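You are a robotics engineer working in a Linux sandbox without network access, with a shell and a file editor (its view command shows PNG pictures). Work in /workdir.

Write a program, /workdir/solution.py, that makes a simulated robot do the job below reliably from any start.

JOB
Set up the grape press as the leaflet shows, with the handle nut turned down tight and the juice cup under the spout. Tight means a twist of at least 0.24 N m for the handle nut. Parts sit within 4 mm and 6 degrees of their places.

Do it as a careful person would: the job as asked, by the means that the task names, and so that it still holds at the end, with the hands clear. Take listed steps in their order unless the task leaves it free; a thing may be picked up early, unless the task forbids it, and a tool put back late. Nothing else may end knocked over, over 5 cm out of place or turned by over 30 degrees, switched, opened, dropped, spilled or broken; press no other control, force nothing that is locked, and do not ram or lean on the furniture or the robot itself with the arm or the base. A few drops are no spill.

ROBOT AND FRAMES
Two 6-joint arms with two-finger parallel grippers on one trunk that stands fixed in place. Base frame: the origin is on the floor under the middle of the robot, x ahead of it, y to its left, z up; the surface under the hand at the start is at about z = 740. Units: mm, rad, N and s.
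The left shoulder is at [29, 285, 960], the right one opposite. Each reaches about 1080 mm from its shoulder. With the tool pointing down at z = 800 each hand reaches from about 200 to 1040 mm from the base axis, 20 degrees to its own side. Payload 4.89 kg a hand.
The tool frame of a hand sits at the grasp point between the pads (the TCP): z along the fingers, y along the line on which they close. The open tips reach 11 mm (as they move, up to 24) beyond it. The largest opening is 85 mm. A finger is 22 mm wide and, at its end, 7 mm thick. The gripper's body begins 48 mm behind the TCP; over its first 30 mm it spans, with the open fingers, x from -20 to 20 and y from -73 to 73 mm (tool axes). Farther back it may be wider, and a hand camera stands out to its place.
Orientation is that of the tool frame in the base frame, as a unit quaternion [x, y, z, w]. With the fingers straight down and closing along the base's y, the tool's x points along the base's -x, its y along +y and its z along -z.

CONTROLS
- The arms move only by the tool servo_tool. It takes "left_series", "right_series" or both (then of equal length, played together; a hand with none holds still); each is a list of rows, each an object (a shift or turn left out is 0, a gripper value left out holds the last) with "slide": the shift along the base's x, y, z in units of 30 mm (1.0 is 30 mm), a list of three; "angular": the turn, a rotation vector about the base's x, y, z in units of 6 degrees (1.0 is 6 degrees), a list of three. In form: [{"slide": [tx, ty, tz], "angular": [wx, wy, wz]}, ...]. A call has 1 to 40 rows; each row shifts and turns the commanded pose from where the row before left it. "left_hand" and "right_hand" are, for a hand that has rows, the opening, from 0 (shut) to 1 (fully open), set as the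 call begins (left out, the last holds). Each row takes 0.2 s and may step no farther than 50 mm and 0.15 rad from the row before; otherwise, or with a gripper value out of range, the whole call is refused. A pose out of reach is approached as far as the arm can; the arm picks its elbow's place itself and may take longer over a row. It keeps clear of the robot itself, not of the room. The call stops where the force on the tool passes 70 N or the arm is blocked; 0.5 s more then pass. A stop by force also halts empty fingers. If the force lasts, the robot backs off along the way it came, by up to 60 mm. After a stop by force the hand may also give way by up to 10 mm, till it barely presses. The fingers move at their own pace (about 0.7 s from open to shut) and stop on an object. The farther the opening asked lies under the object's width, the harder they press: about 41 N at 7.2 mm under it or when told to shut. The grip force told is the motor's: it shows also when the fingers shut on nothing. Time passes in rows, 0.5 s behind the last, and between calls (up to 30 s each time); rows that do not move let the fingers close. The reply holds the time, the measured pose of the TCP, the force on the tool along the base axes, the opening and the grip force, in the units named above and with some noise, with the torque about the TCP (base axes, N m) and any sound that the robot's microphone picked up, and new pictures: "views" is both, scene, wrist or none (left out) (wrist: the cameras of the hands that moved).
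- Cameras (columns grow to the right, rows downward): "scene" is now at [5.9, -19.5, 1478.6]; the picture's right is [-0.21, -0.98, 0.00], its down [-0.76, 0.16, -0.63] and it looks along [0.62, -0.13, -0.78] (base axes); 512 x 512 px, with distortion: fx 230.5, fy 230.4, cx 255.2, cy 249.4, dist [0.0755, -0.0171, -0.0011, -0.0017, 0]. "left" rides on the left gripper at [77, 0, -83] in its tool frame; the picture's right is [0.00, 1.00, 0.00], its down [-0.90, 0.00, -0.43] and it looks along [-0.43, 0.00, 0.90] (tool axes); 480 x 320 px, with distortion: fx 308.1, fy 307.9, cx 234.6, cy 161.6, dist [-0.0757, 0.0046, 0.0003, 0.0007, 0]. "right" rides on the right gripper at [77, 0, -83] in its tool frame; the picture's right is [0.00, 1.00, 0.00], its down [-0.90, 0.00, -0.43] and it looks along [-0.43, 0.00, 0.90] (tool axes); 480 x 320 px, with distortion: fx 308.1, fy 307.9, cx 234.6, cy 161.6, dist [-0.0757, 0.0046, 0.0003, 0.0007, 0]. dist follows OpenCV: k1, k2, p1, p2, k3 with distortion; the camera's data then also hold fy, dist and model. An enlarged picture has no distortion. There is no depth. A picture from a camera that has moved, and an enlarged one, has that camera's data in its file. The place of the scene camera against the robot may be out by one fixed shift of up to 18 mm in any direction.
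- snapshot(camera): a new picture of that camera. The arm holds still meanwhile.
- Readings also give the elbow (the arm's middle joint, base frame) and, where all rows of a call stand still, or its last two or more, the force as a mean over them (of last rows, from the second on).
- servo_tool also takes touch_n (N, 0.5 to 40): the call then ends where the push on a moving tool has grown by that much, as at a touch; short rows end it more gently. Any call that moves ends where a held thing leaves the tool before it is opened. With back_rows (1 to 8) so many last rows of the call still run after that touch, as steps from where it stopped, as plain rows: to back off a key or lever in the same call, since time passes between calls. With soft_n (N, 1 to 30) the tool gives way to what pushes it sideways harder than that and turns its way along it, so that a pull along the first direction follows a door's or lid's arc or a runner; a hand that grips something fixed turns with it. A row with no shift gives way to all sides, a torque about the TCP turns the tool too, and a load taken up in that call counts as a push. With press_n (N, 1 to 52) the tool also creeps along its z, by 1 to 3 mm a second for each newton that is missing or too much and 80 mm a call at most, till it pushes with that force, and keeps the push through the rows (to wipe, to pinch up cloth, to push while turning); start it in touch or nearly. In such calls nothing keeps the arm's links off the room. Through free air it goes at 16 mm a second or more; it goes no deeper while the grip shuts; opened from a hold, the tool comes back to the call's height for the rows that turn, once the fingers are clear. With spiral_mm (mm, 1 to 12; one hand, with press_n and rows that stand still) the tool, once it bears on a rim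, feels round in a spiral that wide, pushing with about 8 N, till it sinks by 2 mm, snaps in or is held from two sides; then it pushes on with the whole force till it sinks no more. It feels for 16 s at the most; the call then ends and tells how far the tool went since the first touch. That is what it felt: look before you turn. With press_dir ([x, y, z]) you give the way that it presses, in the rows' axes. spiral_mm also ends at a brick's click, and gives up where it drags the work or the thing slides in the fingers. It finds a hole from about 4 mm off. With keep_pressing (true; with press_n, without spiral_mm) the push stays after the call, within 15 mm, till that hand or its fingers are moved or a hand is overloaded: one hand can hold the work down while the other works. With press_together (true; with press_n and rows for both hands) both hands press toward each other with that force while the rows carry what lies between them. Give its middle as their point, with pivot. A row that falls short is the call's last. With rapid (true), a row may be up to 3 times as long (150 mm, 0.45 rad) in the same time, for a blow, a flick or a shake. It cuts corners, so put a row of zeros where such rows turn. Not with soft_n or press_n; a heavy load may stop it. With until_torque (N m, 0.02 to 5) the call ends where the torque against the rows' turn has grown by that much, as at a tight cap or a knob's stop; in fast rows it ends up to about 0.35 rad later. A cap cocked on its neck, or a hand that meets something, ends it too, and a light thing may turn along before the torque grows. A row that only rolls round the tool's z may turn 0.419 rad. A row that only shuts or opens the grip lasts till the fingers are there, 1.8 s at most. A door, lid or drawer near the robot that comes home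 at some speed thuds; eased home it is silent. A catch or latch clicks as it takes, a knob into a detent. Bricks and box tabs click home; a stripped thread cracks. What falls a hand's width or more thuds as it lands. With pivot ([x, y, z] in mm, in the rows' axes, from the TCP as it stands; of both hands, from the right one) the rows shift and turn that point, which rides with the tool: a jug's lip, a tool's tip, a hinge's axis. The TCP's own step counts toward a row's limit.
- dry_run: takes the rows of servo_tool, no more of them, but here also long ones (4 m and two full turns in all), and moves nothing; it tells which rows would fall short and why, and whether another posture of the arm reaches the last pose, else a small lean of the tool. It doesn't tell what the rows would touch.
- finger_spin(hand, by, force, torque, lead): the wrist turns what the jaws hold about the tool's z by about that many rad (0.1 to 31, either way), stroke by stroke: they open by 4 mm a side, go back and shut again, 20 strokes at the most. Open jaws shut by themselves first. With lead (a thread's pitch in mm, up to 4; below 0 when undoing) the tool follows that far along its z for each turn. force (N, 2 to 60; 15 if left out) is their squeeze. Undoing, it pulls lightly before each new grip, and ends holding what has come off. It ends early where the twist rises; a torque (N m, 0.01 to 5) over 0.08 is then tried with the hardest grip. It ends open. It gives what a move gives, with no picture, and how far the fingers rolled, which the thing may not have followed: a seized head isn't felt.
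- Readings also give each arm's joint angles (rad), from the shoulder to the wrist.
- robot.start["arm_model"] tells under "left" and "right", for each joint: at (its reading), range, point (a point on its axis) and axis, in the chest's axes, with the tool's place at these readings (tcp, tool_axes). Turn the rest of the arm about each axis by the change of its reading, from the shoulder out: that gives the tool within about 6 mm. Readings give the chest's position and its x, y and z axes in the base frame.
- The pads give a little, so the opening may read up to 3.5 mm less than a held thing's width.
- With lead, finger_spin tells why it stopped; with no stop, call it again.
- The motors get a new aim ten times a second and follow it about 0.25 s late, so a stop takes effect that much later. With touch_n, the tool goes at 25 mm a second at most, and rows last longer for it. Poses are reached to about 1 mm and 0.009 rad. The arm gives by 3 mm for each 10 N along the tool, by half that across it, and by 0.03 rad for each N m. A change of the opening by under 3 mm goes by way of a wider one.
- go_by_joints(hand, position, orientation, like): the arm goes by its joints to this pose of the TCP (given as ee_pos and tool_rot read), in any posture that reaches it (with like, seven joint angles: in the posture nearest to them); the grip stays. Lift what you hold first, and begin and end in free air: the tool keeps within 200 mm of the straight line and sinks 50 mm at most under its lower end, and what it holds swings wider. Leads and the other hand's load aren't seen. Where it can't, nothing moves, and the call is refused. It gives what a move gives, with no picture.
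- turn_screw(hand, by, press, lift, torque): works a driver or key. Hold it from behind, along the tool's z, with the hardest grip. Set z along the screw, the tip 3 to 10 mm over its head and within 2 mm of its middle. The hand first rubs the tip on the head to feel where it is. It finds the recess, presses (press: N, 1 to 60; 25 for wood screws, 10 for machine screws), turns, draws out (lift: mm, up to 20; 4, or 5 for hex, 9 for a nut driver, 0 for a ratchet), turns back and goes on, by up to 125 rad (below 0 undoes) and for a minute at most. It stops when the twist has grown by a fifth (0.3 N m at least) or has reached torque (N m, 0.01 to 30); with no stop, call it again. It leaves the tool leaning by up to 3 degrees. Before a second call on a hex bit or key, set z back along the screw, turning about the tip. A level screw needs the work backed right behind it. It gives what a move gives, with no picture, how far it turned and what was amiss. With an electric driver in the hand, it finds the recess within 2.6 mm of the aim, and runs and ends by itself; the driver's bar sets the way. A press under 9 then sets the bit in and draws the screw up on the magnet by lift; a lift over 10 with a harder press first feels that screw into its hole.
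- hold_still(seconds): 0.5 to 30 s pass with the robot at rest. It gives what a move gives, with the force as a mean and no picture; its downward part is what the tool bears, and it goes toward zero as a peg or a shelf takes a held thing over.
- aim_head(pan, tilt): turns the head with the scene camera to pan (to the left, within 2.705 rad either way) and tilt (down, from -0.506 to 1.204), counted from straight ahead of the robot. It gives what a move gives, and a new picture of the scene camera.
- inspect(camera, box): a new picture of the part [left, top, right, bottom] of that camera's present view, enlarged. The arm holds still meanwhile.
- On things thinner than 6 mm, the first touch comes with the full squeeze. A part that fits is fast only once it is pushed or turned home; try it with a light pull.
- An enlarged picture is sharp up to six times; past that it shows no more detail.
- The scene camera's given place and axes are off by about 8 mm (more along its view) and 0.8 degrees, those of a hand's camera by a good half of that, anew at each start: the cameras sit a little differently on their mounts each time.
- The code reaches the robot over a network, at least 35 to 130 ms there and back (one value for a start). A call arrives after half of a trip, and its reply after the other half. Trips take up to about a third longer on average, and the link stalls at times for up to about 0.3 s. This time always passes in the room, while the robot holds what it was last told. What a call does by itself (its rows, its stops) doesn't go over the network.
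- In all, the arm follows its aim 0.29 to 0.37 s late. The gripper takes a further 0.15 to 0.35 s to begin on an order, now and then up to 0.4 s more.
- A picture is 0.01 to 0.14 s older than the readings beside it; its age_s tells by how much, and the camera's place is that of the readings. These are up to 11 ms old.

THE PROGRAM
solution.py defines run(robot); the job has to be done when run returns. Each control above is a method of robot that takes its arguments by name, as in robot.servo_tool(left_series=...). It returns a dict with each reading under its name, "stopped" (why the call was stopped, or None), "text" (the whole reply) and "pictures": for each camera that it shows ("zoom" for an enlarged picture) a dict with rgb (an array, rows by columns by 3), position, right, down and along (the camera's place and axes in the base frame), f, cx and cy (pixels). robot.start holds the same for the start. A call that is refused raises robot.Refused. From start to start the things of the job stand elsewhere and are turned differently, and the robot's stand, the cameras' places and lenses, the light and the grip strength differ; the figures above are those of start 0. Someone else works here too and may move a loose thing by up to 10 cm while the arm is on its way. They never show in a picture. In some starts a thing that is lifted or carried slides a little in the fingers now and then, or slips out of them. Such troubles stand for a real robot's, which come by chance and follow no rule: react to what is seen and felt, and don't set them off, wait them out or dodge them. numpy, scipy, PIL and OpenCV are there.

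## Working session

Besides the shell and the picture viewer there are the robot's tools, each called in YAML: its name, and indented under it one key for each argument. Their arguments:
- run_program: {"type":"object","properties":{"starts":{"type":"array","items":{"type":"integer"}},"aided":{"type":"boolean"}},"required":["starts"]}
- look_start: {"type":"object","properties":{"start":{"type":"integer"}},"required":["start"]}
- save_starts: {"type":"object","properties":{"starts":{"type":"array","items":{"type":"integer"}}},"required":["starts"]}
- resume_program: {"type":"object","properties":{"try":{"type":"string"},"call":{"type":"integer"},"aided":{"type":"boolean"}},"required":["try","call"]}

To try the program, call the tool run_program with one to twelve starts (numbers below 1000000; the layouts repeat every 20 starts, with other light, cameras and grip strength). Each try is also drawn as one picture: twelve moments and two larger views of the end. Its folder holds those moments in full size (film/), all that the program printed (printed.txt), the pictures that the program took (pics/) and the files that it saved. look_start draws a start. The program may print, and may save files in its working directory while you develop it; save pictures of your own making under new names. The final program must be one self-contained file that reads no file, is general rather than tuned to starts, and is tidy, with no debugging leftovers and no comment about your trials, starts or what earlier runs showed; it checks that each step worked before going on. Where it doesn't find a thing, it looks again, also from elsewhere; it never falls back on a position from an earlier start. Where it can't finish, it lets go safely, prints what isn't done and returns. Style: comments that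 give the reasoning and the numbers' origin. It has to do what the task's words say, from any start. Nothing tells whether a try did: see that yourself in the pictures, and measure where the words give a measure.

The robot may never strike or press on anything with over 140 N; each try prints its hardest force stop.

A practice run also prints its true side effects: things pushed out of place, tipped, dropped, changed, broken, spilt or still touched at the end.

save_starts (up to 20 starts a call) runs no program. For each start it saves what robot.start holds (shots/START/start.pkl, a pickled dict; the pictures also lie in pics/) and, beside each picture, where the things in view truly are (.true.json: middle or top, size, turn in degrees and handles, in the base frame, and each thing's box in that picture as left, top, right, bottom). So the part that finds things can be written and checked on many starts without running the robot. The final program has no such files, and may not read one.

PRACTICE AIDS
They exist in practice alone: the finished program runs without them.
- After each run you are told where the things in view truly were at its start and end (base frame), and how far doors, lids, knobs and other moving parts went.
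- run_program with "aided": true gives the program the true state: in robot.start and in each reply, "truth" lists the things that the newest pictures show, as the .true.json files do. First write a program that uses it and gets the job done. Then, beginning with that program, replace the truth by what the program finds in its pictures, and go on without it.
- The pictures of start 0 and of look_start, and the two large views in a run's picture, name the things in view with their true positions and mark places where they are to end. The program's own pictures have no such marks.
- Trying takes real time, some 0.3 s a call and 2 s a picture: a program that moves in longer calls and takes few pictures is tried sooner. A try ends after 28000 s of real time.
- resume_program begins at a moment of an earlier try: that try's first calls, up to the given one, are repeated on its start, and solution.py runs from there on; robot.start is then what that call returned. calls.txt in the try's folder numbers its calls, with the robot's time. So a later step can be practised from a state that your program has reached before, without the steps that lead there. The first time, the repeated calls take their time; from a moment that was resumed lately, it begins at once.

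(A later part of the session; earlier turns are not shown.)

View /workdir/tmp/a.png

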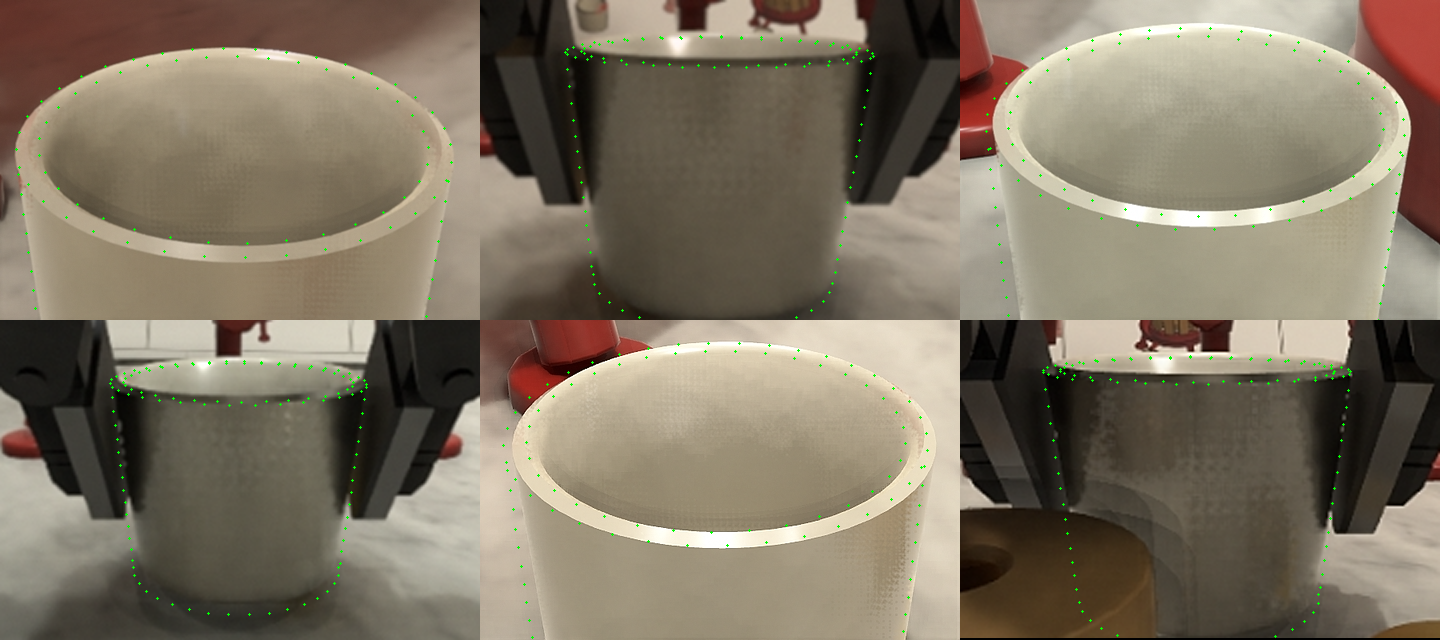

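```bash
cd /workdir && ls -la . src dev tmp | head -120 && wc -l src/*.py && cat src/10_geom.py src/20_pic.py
```

```text
.:
total 88
drwxr-xr-x  9 agent agent  4096 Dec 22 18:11 .
drwxr-xr-x 22 root  root   4096 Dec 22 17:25 ..
drwxr-xr-x  2 agent agent  4096 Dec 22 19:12 dev
drwxr-xr-x  2 agent agent  4096 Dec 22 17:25 pics
drwxr-xr-x 35 agent agent  4096 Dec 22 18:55 runs
drwxr-xr-x 22 agent agent  4096 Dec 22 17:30 shots
-rw-r--r--  1 agent agent 53141 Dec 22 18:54 solution.py
drwxr-xr-x  2 agent agent  4096 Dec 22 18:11 src
drwxr-xr-x  3 agent agent  4096 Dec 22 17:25 start0
drwxr-xr-x  2 agent agent  4096 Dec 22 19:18 tmp
-rw-r--r--  1 agent agent     0 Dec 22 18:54 trace.txt

dev:
total 56
drwxr-xr-x 2 agent agent 4096 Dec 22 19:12 .
drwxr-xr-x 9 agent agent 4096 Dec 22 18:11 ..
-rw-r--r-- 1 agent agent 2055 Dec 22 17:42 base0.py
-rw-r--r-- 1 agent agent 2090 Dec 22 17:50 collect.py
-rw-r--r-- 1 agent agent  833 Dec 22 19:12 data.py
-rw-r--r-- 1 agent agent  697 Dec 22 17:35 kin.py
-rw-r--r-- 1 agent agent  379 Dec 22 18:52 leaf.py
-rw-r--r-- 1 agent agent 1992 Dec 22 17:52 lib.py
-rw-r--r-- 1 agent agent  788 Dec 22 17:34 mont.py
-rw-r--r-- 1 agent agent 1033 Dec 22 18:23 show.py
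-rwxr-xr-x 1 agent agent  301 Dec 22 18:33 tr.sh
-rw-r--r-- 1 agent agent 2213 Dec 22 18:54 trace.py
-rw-r--r-- 1 agent agent 4178 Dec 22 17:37 vis0.py

src:
total 72
drwxr-xr-x 2 agent agent  4096 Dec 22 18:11 .
drwxr-xr-x 9 agent agent  4096 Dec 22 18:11 ..
-rw-r--r-- 1 agent agent  2205 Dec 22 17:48 10_geom.py
-rw-r--r-- 1 agent agent 12801 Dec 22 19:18 20_pic.py
-rw-r--r-- 1 agent agent  9147 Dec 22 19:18 30_parts.py
-rw-r--r-- 1 agent agent  3418 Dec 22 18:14 35_room.py
-rw-r--r-- 1 agent agent 11062 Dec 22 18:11 40_arm.py
-rw-r--r-- 1 agent agent 16178 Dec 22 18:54 60_job.py

tmp:
total 195844
drwxr-xr-x 2 agent agent      4096 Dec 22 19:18 .
drwxr-xr-x 9 agent agent      4096 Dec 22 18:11 ..
-rw-r--r-- 1 agent agent       268 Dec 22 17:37 X.pkl
-rw-r--r-- 1 agent agent   1017657 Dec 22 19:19 a.png
-rw-r--r-- 1 agent agent   1033312 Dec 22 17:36 b.png
-rw-r--r-- 1 agent agent      1758 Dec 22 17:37 f1.py
-rw-r--r-- 1 agent agent       935 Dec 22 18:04 f10.py
-rw-r--r-- 1 agent agent       549 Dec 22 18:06 f11.py
-rw-r--r-- 1 agent agent       760 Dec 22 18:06 f12.py
-rw-r--r-- 1 agent agent      1897 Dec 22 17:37 f2.py
-rw-r--r-- 1 agent agent      2486 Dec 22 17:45 f3.py
-rw-r--r-- 1 agent agent      1360 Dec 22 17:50 f4.py
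-rw-r--r-- 1 agent agent       709 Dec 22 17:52 f5.py
-rw-r--r-- 1 agent agent       949 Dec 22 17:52 f6.py
-rw-r--r-- 1 agent agent       678 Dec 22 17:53 f7.py
-rw-r--r-- 1 agent agent       695 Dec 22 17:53 f8.py
-rw-r--r-- 1 agent agent      1090 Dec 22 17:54 f9.py
-rw-r--r-- 1 agent agent   3493823 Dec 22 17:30 g0.png
-rw-r--r-- 1 agent agent   3544453 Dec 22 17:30 g1.png
-rw-r--r-- 1 agent agent   3456347 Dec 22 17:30 g2.png
-rw-r--r-- 1 agent agent   3531244 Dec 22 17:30 g3.png
-rw-r--r-- 1 agent agent     14754 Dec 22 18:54 job_v1.py
-rw-r--r-- 1 agent agent      1677 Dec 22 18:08 r1.py
-rw-r--r-- 1 agent agent      1043 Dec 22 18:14 r2.py
-rw-r--r-- 1 agent agent       101 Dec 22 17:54 regen.py
-rw-r--r-- 1 agent agent       628 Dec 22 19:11 st.py
-rw-r--r-- 1 agent agent 184351914 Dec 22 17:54 surv.pkl
-rw-r--r-- 1 agent agent      1537 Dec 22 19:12 v1.py
-rw-r--r-- 1 agent agent       935 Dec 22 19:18 v2.py
   69 src/10_geom.py
  265 src/20_pic.py
  178 src/30_parts.py
   61 src/35_room.py
  239 src/40_arm.py
  326 src/60_job.py
 1138 total
"""Sets up the grape press in the leaflet's order.

Order: strainer, pressing plate, ten staves, hoop, two spacers, washer, handle nut, cup.
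Lengths are mm and angles degrees. A tool pose is (x, y, z, heading, lean, roll): with all
angles 0 the fingers point down and close along y, and a lean swings them toward the heading.
The sizes of the parts and of the gripper were triangulated from hand camera pictures.
"""
import cv2
import numpy as np
from scipy.optimize import least_squares
from scipy.spatial.transform import Rotation

TABLE = 740.0                           # the task's figure; the press's fit refines it
FLOOR, RING, TIP = 60.0, 80.0, 240.0    # pan floor, socket ring and spindle tip over the table
SOCKET_R, RING_IN, RING_OUT, PAN_R = 59.0, 49.8, 71.0, 94.0
SPOUT_R = 123.0                         # the spout's mouth from the spindle
STAVE_W, STAVE_T, STAVE_L = 26.0, 10.0, 110.0
RACK_FLOOR, RACK_TOP = 6.0, 22.0
RACK_SLOTS = [(x, y) for x in (-80, -40, 0, 40, 80) for y in (-26, 26)]

CAMERA = np.array([77.0, 0.0, -83.0])   # nominal place of a hand camera in the tool frame
CAMERA_TILT = 25.5                      # it looks this much toward the fingers
DOWN = np.diag([-1.0, 1.0, -1.0])
UP = np.array([0.0, 0.0, 1.0])


class Trouble(Exception):
    """A step did not work; the text says what was seen or felt."""


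def rot(yaw=0.0, lean=0.0, roll=0.0):
    return Rotation.from_euler("ZYX", [yaw, -lean, roll], degrees=True).as_matrix()


def axes(pose):
    return rot(*pose[3:]) @ DOWN


def angles(R):
    yaw, pitch, roll = Rotation.from_matrix(R @ DOWN).as_euler("ZYX", degrees=True)
    return np.array([yaw, -pitch, roll])


def way(yaw):
    """The level unit vector with this heading."""
    return np.array([np.cos(np.radians(yaw)), np.sin(np.radians(yaw)), 0.0])


def bearing(v):
    return float(np.degrees(np.arctan2(v[1], v[0])))


def wrap(angle, period=360.0):
    return (angle + period / 2) % period - period / 2


def unit(v):
    return v / np.linalg.norm(v, axis=-1, keepdims=True)


def apart(a, b):
    """Level distance."""
    return float(np.hypot(a[0] - b[0], a[1] - b[1]))


def raised(pose, dz):
    return np.r_[pose[:2], pose[2] + dz, pose[3:]]


# ---------------------------------------------------------------- pictures and outlines

def sample(image, uv):
    uv = np.clip(np.nan_to_num(uv), -1e4, 1e4).astype(np.float32)
    return cv2.remap(image, uv[..., 0], uv[..., 1], cv2.INTER_LINEAR,
                     borderMode=cv2.BORDER_REPLICATE)


# Hues as (log red/green, log green/blue) against the table, and how far they may stray.
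COLOURS = {"oak": ((0.23, 0.35), (0.11, 0.14)), "brass": ((0.10, 0.55), (0.20, 0.30)),
           "red": ((0.95, 0.05), (0.70, 0.22)), "steel": ((0.0, 0.0), (0.12, 0.10)),
           "cream": ((0.02, 0.10), (0.10, 0.13))}


class Picture:
    """A picture with its camera model. mount is the camera's error: a shift and a turn."""

    def __init__(self, data, mount=np.zeros(6)):
        self.rgb = np.asarray(data["rgb"]).astype(np.float32)
        self.f = np.array([data["f"], data.get("fy", data["f"])], float)
        self.c = np.array([data["cx"], data["cy"]], float)
        self.dist = np.array(data.get("dist", np.zeros(5)), float)
        self.given_p = np.array(data["position"], float)
        self.given_R = Rotation.from_matrix(
            np.array([data["right"], data["down"], data["along"]], float).T).as_matrix()
        self.set_mount(mount)
        self.hue = None
        self.balls = None       # the gripper's, for a hand camera
        # The square root evens out the grain between dark and bright faces.
        self.tone = cv2.GaussianBlur(np.sqrt(self.rgb + 4) * 16, (0, 0), 0.8)

    def colour(self, name):
        """For each pixel, 0 to 1: how near its hue is to that colour's."""
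        if self.hue is None:
            log = np.log(cv2.GaussianBlur(self.rgb, (0, 0), 0.8) + 8)
            hue = log[..., :2] - log[..., 1:]
            # All else here is warmer than the grey table, so the coolest pixels tell the cast.
            lit = hue[log[..., 1] > np.percentile(log[..., 1], 40)]
            warmth = lit.sum(1)
            self.hue = hue - np.median(lit[warmth <= np.percentile(warmth, 35)], axis=0)
        middle, spread = COLOURS[name]
        return np.exp(-0.5 * (((self.hue - middle) / spread) ** 4).sum(-1)).astype(np.float32)

    def share_of(self, name, points):
        """How much of these points shows that colour."""
        uv = self.project(points)
        return float((sample(self.colour(name), uv[None])[0] * self.shows(uv, 0)).mean())

    def set_mount(self, mount):
        self.p = self.given_p + self.given_R @ mount[:3]
        self.R = self.given_R @ Rotation.from_rotvec(np.radians(mount[3:])).as_matrix()

    def project(self, points):
        d = (np.asarray(points, float) - self.p) @ self.R
        # Points behind or far beside the camera are sent well outside the picture.
        x = np.clip(d[..., :2] / np.maximum(d[..., 2:], 1e-3), -1.6, 1.6)
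        if self.dist.any():
            k1, k2, p1, p2, k3 = self.dist
            a, b = x[..., 0], x[..., 1]
            r2 = a * a + b * b
            g = 1 + r2 * (k1 + r2 * (k2 + r2 * k3))
            x = np.stack([a * g + 2 * p1 * a * b + p2 * (r2 + 2 * a * a),
                          b * g + p1 * (r2 + 2 * b * b) + 2 * p2 * a * b], -1)
        return x * self.f + self.c

    def shows(self, uv, border=3):
        size = np.array(self.rgb.shape[1::-1])
        return np.all((uv >= border) & (uv < size - 1 - border), axis=-1)

    def pixel(self, point):
        """The size of a pixel at that point, in mm."""
        return float((point - self.p) @ self.R[:, 2] / self.f[0])


class Outline:
    """Points on edges, each with the edge's direction."""

    def __init__(self, points, tangents):
        self.points, self.tangents = np.asarray(points, float), np.asarray(tangents, float)

    def __add__(self, other):
        return Outline(np.vstack([self.points, other.points]),
                       np.vstack([self.tangents, other.tangents]))

    def __getitem__(self, keep):
        return Outline(self.points[keep], self.tangents[keep])

    def placed(self, p, R=np.eye(3)):
        return Outline(self.points @ R.T + p, self.tangents @ R.T)


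def joined(outlines):
    return sum(outlines[1:], outlines[0])


def circle(radius, z, count=48):
    a = (np.arange(count) + 0.5) * 2 * np.pi / count
    return Outline(np.c_[radius * np.cos(a), radius * np.sin(a), np.full(count, z)],
                   np.c_[-np.sin(a), np.cos(a), np.zeros(count)])


def line(a, b, count):
    """Points on the middle part of a straight edge, away from its corners."""
    a, b = np.array(a, float), np.array(b, float)
    share = (np.arange(count)[:, None] + 1.0) / (count + 1)
    return Outline(a + share * (b - a), np.tile(unit(b - a), (count, 1)))


def rectangle(long, short, z):
    x, y = long / 2, short / 2
    return joined([line((-x, s * y, z), (x, s * y, z), 6) + line((s * x, -y, z), (s * x, y, z), 3)
                   for s in (1, -1)])


def find_edges(pic, outline, reach):
    """Looks across each outline point, reach pixels either way, for the nearest strong edge.

    Gives the edges' pixels, their normals, and where there was one."""
    uv = pic.project(outline.points)
    t = pic.project(outline.points + 0.5 * outline.tangents) - uv + 1e-9
    normal = unit(np.c_[-t[:, 1], t[:, 0]])
    steps = np.arange(-reach - 1.0, reach + 1.01, 0.5)
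    profile = sample(pic.tone, uv[:, None] + steps[None, :, None] * normal[:, None])
    slope = np.linalg.norm(profile[:, 2:] - profile[:, :-2], axis=-1)
    steps, middle = steps[2:-2], slope[:, 1:-1]
    peaks = (middle >= slope[:, :-2]) & (middle >= slope[:, 2:])
    k = (peaks * np.sqrt(middle) * np.exp(-0.5 * (steps / reach) ** 2)).argmax(1)
    i = np.arange(len(k))
    a, b, c = slope[i, k], slope[i, k + 1], slope[i, k + 2]
    fine = np.clip(0.5 * (a - c) / np.minimum(a - 2 * b + c, -1e-6), -1, 1)
    found = peaks[i, k] & (b > 3.0) & pic.shows(uv)     # 3 lies just over the grain's slope
    return uv + (steps[k] + 0.5 * fine)[:, None] * normal, normal, found


def fit(pic, model, guess, leeway, reaches):
    """Moves the numbers in guess till the outline model(numbers) lies on the picture's edges.

    leeway is how far each number is expected to be off, and reaches are the search widths in
    pixels, pass by pass. Gives the numbers and the share of points that lie on an edge."""
    x = np.zeros(len(guess))        # in units of the leeway
    for reach in reaches:
        uv, normal, found = find_edges(pic, model(guess + x * leeway), reach)
        drawn = np.array([pic.project(model(guess + (x + step) * leeway).points)
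                          for step in np.vstack([np.zeros(len(x)), 0.05 * np.eye(len(x))])])
        misses = ((drawn - uv) * normal).sum(-1)[:, found]
        slopes, step = (misses[1:] - misses[0]) / 0.05, np.zeros(len(x))
        for spread in np.maximum(0.5, reach / np.array([1, 2, 3, 4, 4, 4])):
            # Far misses count little, and as neighbours err alike, four count as one reading.
            weights = slopes / (4 * (spread ** 2 + (misses[0] + step @ slopes) ** 2))
            step = -np.linalg.solve(weights @ slopes.T + np.eye(len(x)), weights @ misses[0] + x)
        x = x + step
    hits = np.abs(misses[0] + step @ slopes) < max(0.9, reach / 2)
    return guess + x * leeway, float(hits.sum() / max(pic.shows(drawn[0]).sum(), 20))


class Map:
    """A square of the table, redrawn from one picture as if seen from straight above."""

    def __init__(self, pic, centre, half, cell):
        self.pic, self.cell, self.fields = pic, cell, {}
        side = np.arange(-half, half + cell / 2, cell)
        self.xy = np.stack(np.meshgrid(centre[0] + side, centre[1] + side, indexing="ij"), -1)

    def level(self, image, z):
        """The image laid on the plane at height z; 0 where the picture does not reach."""
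        uv = self.pic.project(np.dstack([self.xy, np.full(self.xy.shape[:2], z)]))
        shown = self.pic.shows(uv, 1)
        values = sample(image, uv)
        return values * (shown[..., None] if values.ndim == 3 else shown), shown

    def edge_field(self, z):
        """Edge directions as doubled angles, so that dark-light and light-dark count alike."""
        if z not in self.fields:
            tone, shown = self.level(self.pic.tone, z)
            gx, gy = np.gradient(cv2.GaussianBlur(tone, (0, 0), 0.6), axis=(0, 1))
            inside = cv2.erode(shown.astype(np.uint8), np.ones((7, 7), np.uint8))
            weight = inside / ((gx * gx + gy * gy).sum(-1) + 12.0)
            self.fields[z] = [(part.sum(-1) * weight).astype(np.float32)
                              for part in (gx * gx - gy * gy, 2 * gx * gy)]
        return self.fields[z]

    def gather(self, field, points, weights):
        """For each cell, the weighted sum of the field at these offsets from it."""
        cells = np.round(points[:, :2] / self.cell).astype(int)
        half = np.abs(cells).max()
        kernel = np.zeros((2 * half + 1,) * 2, np.float32)
        np.add.at(kernel, tuple((cells + half).T), weights)
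        return cv2.filter2D(field, -1, kernel, borderType=cv2.BORDER_CONSTANT)

    def match(self, outline):
        """How well the outline, shifted to each cell, lies on edges: 1 at best."""
        score = 0.0
        heights = np.round(outline.points[:, 2], 1)
        for z in np.unique(heights):
            part = outline[heights == z]
            tx, ty = part.tangents[:, 0], part.tangents[:, 1]
            for field, weights in zip(self.edge_field(z), (ty * ty - tx * tx, -2 * tx * ty)):
                score = score + self.gather(field, part.points, weights)
        return score / len(heights)

    def peaks(self, score, count, spacing):
        """The best cells, at least spacing apart, as (score, xy)."""
        score, found = score.copy(), []
        for _ in range(count):
            i = np.unravel_index(score.argmax(), score.shape)
            found.append((float(score[i]), self.xy[i]))
            score[np.linalg.norm(self.xy - self.xy[i], axis=-1) < spacing] = -1
        return found


# The ring's top: its two rims and the ten sockets, which lie 18 degrees off the spout.
SOCKET_RING = joined(
    [circle(RING_IN, 0), circle(RING_OUT, 0)]
    + [rectangle(STAVE_W + 0.2, STAVE_T + 0.2, 0).placed(SOCKET_R * way(a), rot(a + 90))
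       for a in range(18, 360, 36)])


def pan_candidates(pic):
    """The places ahead of the robot that look most like a red dish of the pan's size."""
    top = Map(pic, (700, 0), 700, 5.0)
    dish = np.vstack([circle(r, 0, 2 * r).points for r in range(5, int(PAN_R), 5)])
    score = top.gather(top.level(pic.colour("red"), TABLE + RING)[0], dish, 1 / len(dish))
    return [np.r_[xy, TABLE + RING] for value, xy in top.peaks(score, 3, 150) if value > 0.4]


def find_ring(pic, near, half):
    """The socket ring's middle and yaw (up to a multiple of 36) in one picture, or None."""
    top = Map(pic, near, half + 80, 1.25)
    # An uncalibrated camera may see the ring some 15 mm too high or too low.
    for z in near[2] + np.array([0, 8, -8, 16, -16]):
        score, xy, yaw = max((top.peaks(top.match(SOCKET_RING.placed(z * UP, rot(yaw))), 1, 0)[0]
                              + (yaw,) for yaw in range(-18, 18, 3)), key=lambda found: found[0])
        ring, share = fit(pic, lambda x: SOCKET_RING.placed(x[:3], rot(x[3])),
                          np.r_[xy, z, yaw], np.array([8, 8, 15, 3.0]), (4, 3, 2, 2))
        if score > 0.4 and share > 0.6:
            return ring
    return None


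def calibrate(pics, rings):
    """Fits the camera's mount and the ring's place together to views from several sides.

    Gives the mount, the ring (x, y, z, yaw) and the median miss in pixels."""
    edges = [find_edges(pic, SOCKET_RING.placed(ring[:3], rot(ring[3])), 2)
             for pic, ring in zip(pics, rings)]
    # Each view numbered the sockets by its own yaw.
    turns = [36 * round((ring[3] - rings[0][3]) / 36) for ring in rings]
    leeway = np.array([5, 5, 5, 0.5, 0.5, 0.5])     # the task's figures for a hand camera

    # A view's given place is unsteady by 0.1 mm, so each may also slide by half a pixel.
    leeway = np.r_[leeway, np.full(4, np.inf), np.full(2 * len(pics), 0.5)]

    def misses(x):
        off = []
        for pic, (uv, normal, found), turn, slide in zip(pics, edges, turns, x[10:].reshape(-1, 2)):
            pic.set_mount(x[:6])
            points = SOCKET_RING.placed(x[6:9], rot(x[9] + turn)).points
            off.append(((pic.project(points) + slide - uv) * normal).sum(1)[found])
        return np.concatenate(off + [0.4 * x / leeway])

    x = least_squares(misses, np.r_[np.zeros(6), rings[0], np.zeros(2 * len(pics))]).x
    x = least_squares(misses, x, loss="soft_l1", f_scale=0.5).x
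    return x[:6], x[6:10], float(max(np.median(np.abs(misses(x))), np.abs(x[10:]).max() / 4))
```

```bash
cd /workdir && cat src/30_parts.py src/35_room.py
```

```text
# ---------------------------------------------------------------- the parts

class Kind:
    """What a part looks like. Its own frame lies in the middle of its underside.

    It is made of tiers, which are cones (bottom, top, radius there, radius there, bore), and of
    boxes (half length, half width, top). edges show from anywhere above, the face points have
    its colour, and period is its symmetry in yaw (0: round)."""

    def __init__(self, name, colour, face, tiers=(), boxes=(), edges=None, period=0):
        self.name, self.colour, self.face = name, colour, face.points
        self.tiers, self.boxes, self.period = tiers, boxes, period
        tops = [rim(radius, top) for _, top, _, radius, _ in tiers]
        self.edges = joined(tops + [rim(tier[4], tier[1]) for tier in tiers[-1:]] + [edges] * bool(edges))
        self.radius = float(np.hypot(*self.edges.points[:, :2].T).max())
        self.height = max([tier[1] for tier in tiers] + [box[2] for box in boxes])

    def hull(self):
        """Points on its outside, under 20 mm apart."""
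        rims = [circle(r, z, int(r / 2) + 4).points for bottom, top, low, high, bore in self.tiers
                for r in np.arange(max(low, high), bore, -19) for z in (bottom, top)]
        faces = [[(x, y, z)] for length, width, top in self.boxes for y in (-width, width)
                 for x in np.linspace(-length, length, int(length / 10) + 2)
                 for z in np.linspace(0, top, int(top / 20) + 2)]
        return np.vstack(rims + faces)

    def contains(self, points):
        """Which points lie in it by over 0.3 mm."""
        x, y, z = np.moveaxis(points, -1, 0)
        r, inside = np.hypot(x, y), np.zeros(x.shape, bool)
        for bottom, top, low, high, bore in self.tiers:
            inside |= ((z > bottom + 0.3) & (z < top - 0.3) & (r > bore + 0.3)
                       & (r < np.interp(z, (bottom, top), (low, high)) - 0.3))
        return inside

    def outline(self, eye):
        """The edges that show from this point of its own frame, with its sides' contours."""
        parts = [self.edges]
        for bottom, top, low, high, _ in self.tiers:
            parts.append(rim(low, bottom))
            aside = np.degrees(np.arccos(min(1.0, high / np.hypot(*eye[:2]))))
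            for u in (way(bearing(eye) + aside), way(bearing(eye) - aside)):
                if top - bottom > 10 and aside:
                    parts.append(line(low * u + bottom * UP, high * u + top * UP, int(top - bottom) // 3))
        outline = joined(parts)
        rays = unit(eye - outline.points)[:, None] * np.arange(1.0, 150.0)[:, None]
        return outline[~self.contains(outline.points[:, None] + rays).any(1)]


class Bar(Kind):
    """A part that is one box with rounded edges."""

    def outline(self, eye):
        half = np.array(self.boxes[0]) / (1, 1, 2)
        eye = eye - half[2] * UP
        parts = []
        for i, j, k in ((0, 1, 2), (1, 2, 0), (2, 0, 1)):
            for signs in ((1, 1), (1, -1), (-1, 1), (-1, -1)):
                # An edge makes a contour where just one of its two faces shows; the rounding
                # draws the contour in toward the hidden face.
                shown = [sign * eye[axis] > half[axis] for axis, sign in zip((j, k), signs)]
                if shown[0] != shown[1]:
                    middle = np.zeros(3)
                    middle[[j, k]] = signs * half[[j, k]]
                    towards = unit((eye - middle)[[j, k]])
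                    out = np.array([-towards[1], towards[0]])
                    middle[[j, k]] += ROUNDING * (out * np.sign(out @ signs) - signs)
                    along = np.eye(3)[i] * (half[i] - ROUNDING)
                    parts.append(line(middle - along, middle + along, int(6 + half[i] / 4)))
        return joined(parts).placed(half[2] * UP)


def rim(radius, z):
    return circle(radius, z, int(12 + radius))


ROUNDING = 1.5
STAVE = Bar("oak stave", "oak", line((-13, 0, STAVE_L), (13, 0, STAVE_L), 3),
            boxes=[(STAVE_W / 2, STAVE_T / 2, STAVE_L)],
            edges=rectangle(STAVE_W - 0.6, STAVE_T - 0.6, STAVE_L), period=180)


def rack_kind(slots):
    """The rack with staves in these slots; its base is 206 by 92."""
    base = [line((-103, 46 * s, RACK_TOP), (103, 46 * s, RACK_TOP), 16)
            + line((103 * s, -46, RACK_TOP), (103 * s, 46, RACK_TOP), 8) for s in (1, -1)]
    tops = [STAVE.edges.placed([x, y, RACK_FLOOR]) for x, y in slots]
    face = Outline(*[np.vstack([STAVE.face + (x, y, RACK_FLOOR) for x, y in slots])] * 2)
    return Kind("stave rack", "oak", face, boxes=[(103, 46, RACK_TOP)], edges=joined(base + tops), period=180)


NUT_ARM = 54.3      # from the hub's middle to a ball's
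STRAINER = Kind("strainer disc", "steel", circle(32, 3), [(0, 3, 47, 47, 6.6), (3, 24, 12, 12, 6.6)])
PLATE = Kind("pressing plate", "oak", circle(38, 16), [(0, 16, 47, 47, 6.6), (16, 62, 13, 13, 6.6)])
HOOP = Kind("basket hoop", "red", circle(60, 23), [(0, 23, 72, 68.7, 52.5)])
SPACER = Kind("oak spacer", "oak", circle(16, 30), [(0, 30, 24, 24, 7.8)])
WASHER = Kind("thrust washer", "brass", circle(13, 8), [(0, 8, 18, 18, 7.2)])
CUP = Kind("juice cup", "cream", circle(24.6, 42, 12) + circle(15, 42, 36), [(0, 42, 24, 26, 23.3)])
NUT = Kind("handle nut", "red", line((-60, 0, 16), (-8, 0, 16), 8) + line((8, 0, 16), (60, 0, 16), 8),
           [(0, 22, 15, 15, 6.2)], [(NUT_ARM + 8, 8, 19)],
           joined([line((18 * s, y, 11), (46 * s, y, 11), 6) for s in (1, -1) for y in (-5, 5)]
                  + [circle(8, 11, 12)[circle(8, 11, 12).points[:, 0] * s > -5].placed([NUT_ARM * s, 0, 0])
                     for s in (1, -1)]), 180)
RACK = rack_kind(RACK_SLOTS)


class Sighting:
    """A part seen at place (the middle of its underside), turned by yaw."""

    def __init__(self, kind, place, yaw, quality=1.0):
        self.kind, self.place, self.yaw, self.quality = kind, place, yaw, quality

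    def solids(self):
        return ([solid(self.place, max(low, high), bottom, top, bore)
                 for bottom, top, low, high, bore in self.kind.tiers]
                + [solid(self.place, 0, 0, top, 0, self.yaw, half) for *half, top in self.kind.boxes])


def unhidden(pic, points, balls):
    """Which points the camera sees past these balls, which are grown to close their gaps."""
    rays, centres = points - pic.p, balls[:, :3] - pic.p
    depth = unit(rays) @ centres.T
    aside = np.sqrt(np.maximum((centres ** 2).sum(1) - depth ** 2, 0))
    before = (depth > 30) & (depth < np.linalg.norm(rays, axis=1)[:, None] + 8)
    return ~(before & (aside < balls[:, 3] + 4)).any(1)


def locate(pic, kind, place, R, leeway, reach=3.0, pivot=None):
    """Fits a part's pose to its edges. Gives its place, its axes and the share of edges seen.

    leeway is how far it may be shifted along its own axes and turned about them, through pivot;
    reach is how far off its edges may lie, in mm."""
    pivot = place if pivot is None else pivot
    outline = kind.outline(R.T @ (pic.p - place))
    if pic.balls is not None:
        outline = outline[unhidden(pic, outline.points @ R.T + place, pic.balls)]
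    leeway = np.array(leeway, float)
    free = leeway > 0

    def pose(numbers):
        x = np.zeros(6)
        x[free] = numbers
        turn = Rotation.from_rotvec(R @ x[3:], degrees=True).as_matrix()
        return pivot + turn @ (place - pivot) + R @ x[:3], turn @ R

    reaches = np.maximum(2.0, np.array([reach, reach / 2, reach / 4, 0.5]) / pic.pixel(place + R[:, 2] * kind.height / 2))
    x, share = fit(pic, lambda x: outline.placed(*pose(x)), np.zeros(free.sum()), leeway[free], reaches)
    return *pose(x), share


def refine(pic, kind, place, yaw, reach=3.0):
    """Fits a standing part's place. The quality is the share of its edges and colour seen."""
    place, R, share = locate(pic, kind, place, rot(yaw), (2, 2, 0, 0, 0, 2 * bool(kind.period)), reach)
    colour = pic.share_of(kind.colour, kind.face @ R.T + place)
    return Sighting(kind, place, bearing(R[:, 0]), share * min(1.0, colour / 0.7))


def find(top, kind, level, count=3):
    """The best sightings of this kind on a map, standing at that height."""
    face, _ = top.level(top.pic.colour(kind.colour), level + kind.face[0, 2])
    # Between two yaws the outermost edge moves by two cells.
    turns = int(np.ceil(kind.period / np.degrees(2 * top.cell / kind.radius))) or 1
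    best, best_yaw = np.zeros(face.shape), np.zeros(face.shape)
    for yaw in np.arange(turns) * kind.period / turns:
        R = rot(yaw)
        score = (np.maximum(top.match(kind.edges.placed(level * UP, R)), 0)
                 * top.gather(face, kind.face @ R.T, 1 / len(kind.face)))
        best_yaw[score > best] = yaw
        best = np.maximum(best, score)
    found = []
    for score, xy in top.peaks(best, count, min(kind.radius, 30)):
        if score > 0.2:
            yaw = best_yaw[np.all(top.xy == xy, axis=-1)][0]
            found.append(refine(top.pic, kind, np.r_[xy, level], yaw, 2.0))
            found[-1].quality = np.sqrt(found[-1].quality * score)
    return sorted(found, key=lambda sighting: -sighting.quality)


# ---------------------------------------------------------------- the room

def tip_reach(opening):
    """How far the finger tips stand beyond the TCP: they swing on links 57 mm long."""
    return np.sqrt(57.1 ** 2 - (opening / 2 - 4.9) ** 2) - 33


def gripper_balls(opening):
    """Balls (x, y, z, radius) in the tool frame that fill the gripper and its camera."""
    half, tip = opening / 2, tip_reach(opening)
    swing = np.radians(41.2) - np.arcsin((half - 4.9) / 57.1)
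    heel, joint = (half + 8, tip - 43), (half + 25.8, tip - 50)
    elbow = (30.6 + 31.8 * np.cos(swing - 0.13), -83 + 31.8 * np.sin(swing - 0.13))
    balls = [(10, half + y, tip - z, 1) for y in (1, 6) for z in (1, 12, 24, 36)]
    for a, b, x, radius in ((heel, joint, 5, 6.5), (joint, elbow, 7.5, 6.5), (heel, (12.7, -76.6), 14, 6)):
        balls += [(x, y, z, radius) for y, z in np.linspace(a, b, 4)]
    balls += [(10, 8, -59, 11), (10, 22, -59, 11), (15, 22, -82, 16)]
    balls = np.vstack([np.array(balls) * (sx, sy, 1, 1) for sx in (1, -1) for sy in (1, -1)])
    body = [(0, 0, z, 41) for z in (-115, -145, -175, -205)]
    cable_box = [(-53, y, z, 3) for y in (-14, -5, 5, 14) for z in (-86, -115)]
    return np.vstack([balls, body, cable_box, [(84, 0, -97, 19), (58, 0, -110, 14)]])


def solid(place, radius, bottom, top, bore=0.0, yaw=0.0, half=(0.0, 0.0)):
    """An upright box of these half sizes, widened by radius; heights count from place."""
    return [*place[:2], np.radians(yaw), *half, radius, bore, place[2] + bottom, place[2] + top]


class Room:
    """Where the press and the parts stand, and what has been fitted so far."""

    def __init__(self, ring):
        self.foot = np.r_[ring[:2], ring[2] - RING]     # the table under the spindle
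        self.spout = 180.0                              # its bearing from the spindle
        self.things = []                                # every part that no hand holds

    def solids(self, without=()):
        out = way(self.spout)
        solids = [solid(self.foot, PAN_R + 2, 45, RING, RING_IN), solid(self.foot, RING_IN, 45, FLOOR),
                  solid(self.foot, 6, FLOOR, TIP),
                  solid(self.foot + 105 * out, 6, 52, 68, 0, self.spout, (16, 0))]
        solids += [solid(self.foot + 100 * way(self.spout + a), 19, 0, 60) for a in (60, 180, 300)]
        for thing in self.things:
            if thing not in without:
                solids += thing.solids()
        return np.array(solids)

    def clearance(self, balls, solids):
        """The least gap between the balls and the solids, the table and the leaflet."""
        x, y, yaw, half_x, half_y, radius, bore, bottom, top = solids.T
        dx, dy, z = balls[:, :1] - x, balls[:, 1:2] - y, balls[:, 2:3]
        along, across = dx * np.cos(yaw) + dy * np.sin(yaw), dy * np.cos(yaw) - dx * np.sin(yaw)
        out = np.hypot(np.maximum(np.abs(along) - half_x, 0), np.maximum(np.abs(across) - half_y, 0))
        beside = np.maximum(out - radius, bore - out)
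        gap = np.hypot(np.maximum(beside, 0), np.maximum(np.maximum(z - top, bottom - z), 0)).min(1)
        high = balls[:, 2] - self.foot[2]
        # The leaflet's foot is 180 to 200 mm behind the spindle, and it leans back by over 1 in 5.
        leaflet = 165 + 0.2 * high + (balls[:, :3] - self.foot) @ way(self.spout)
        return float((np.minimum(gap, np.minimum(high, leaflet)) - balls[:, 3]).min())
```

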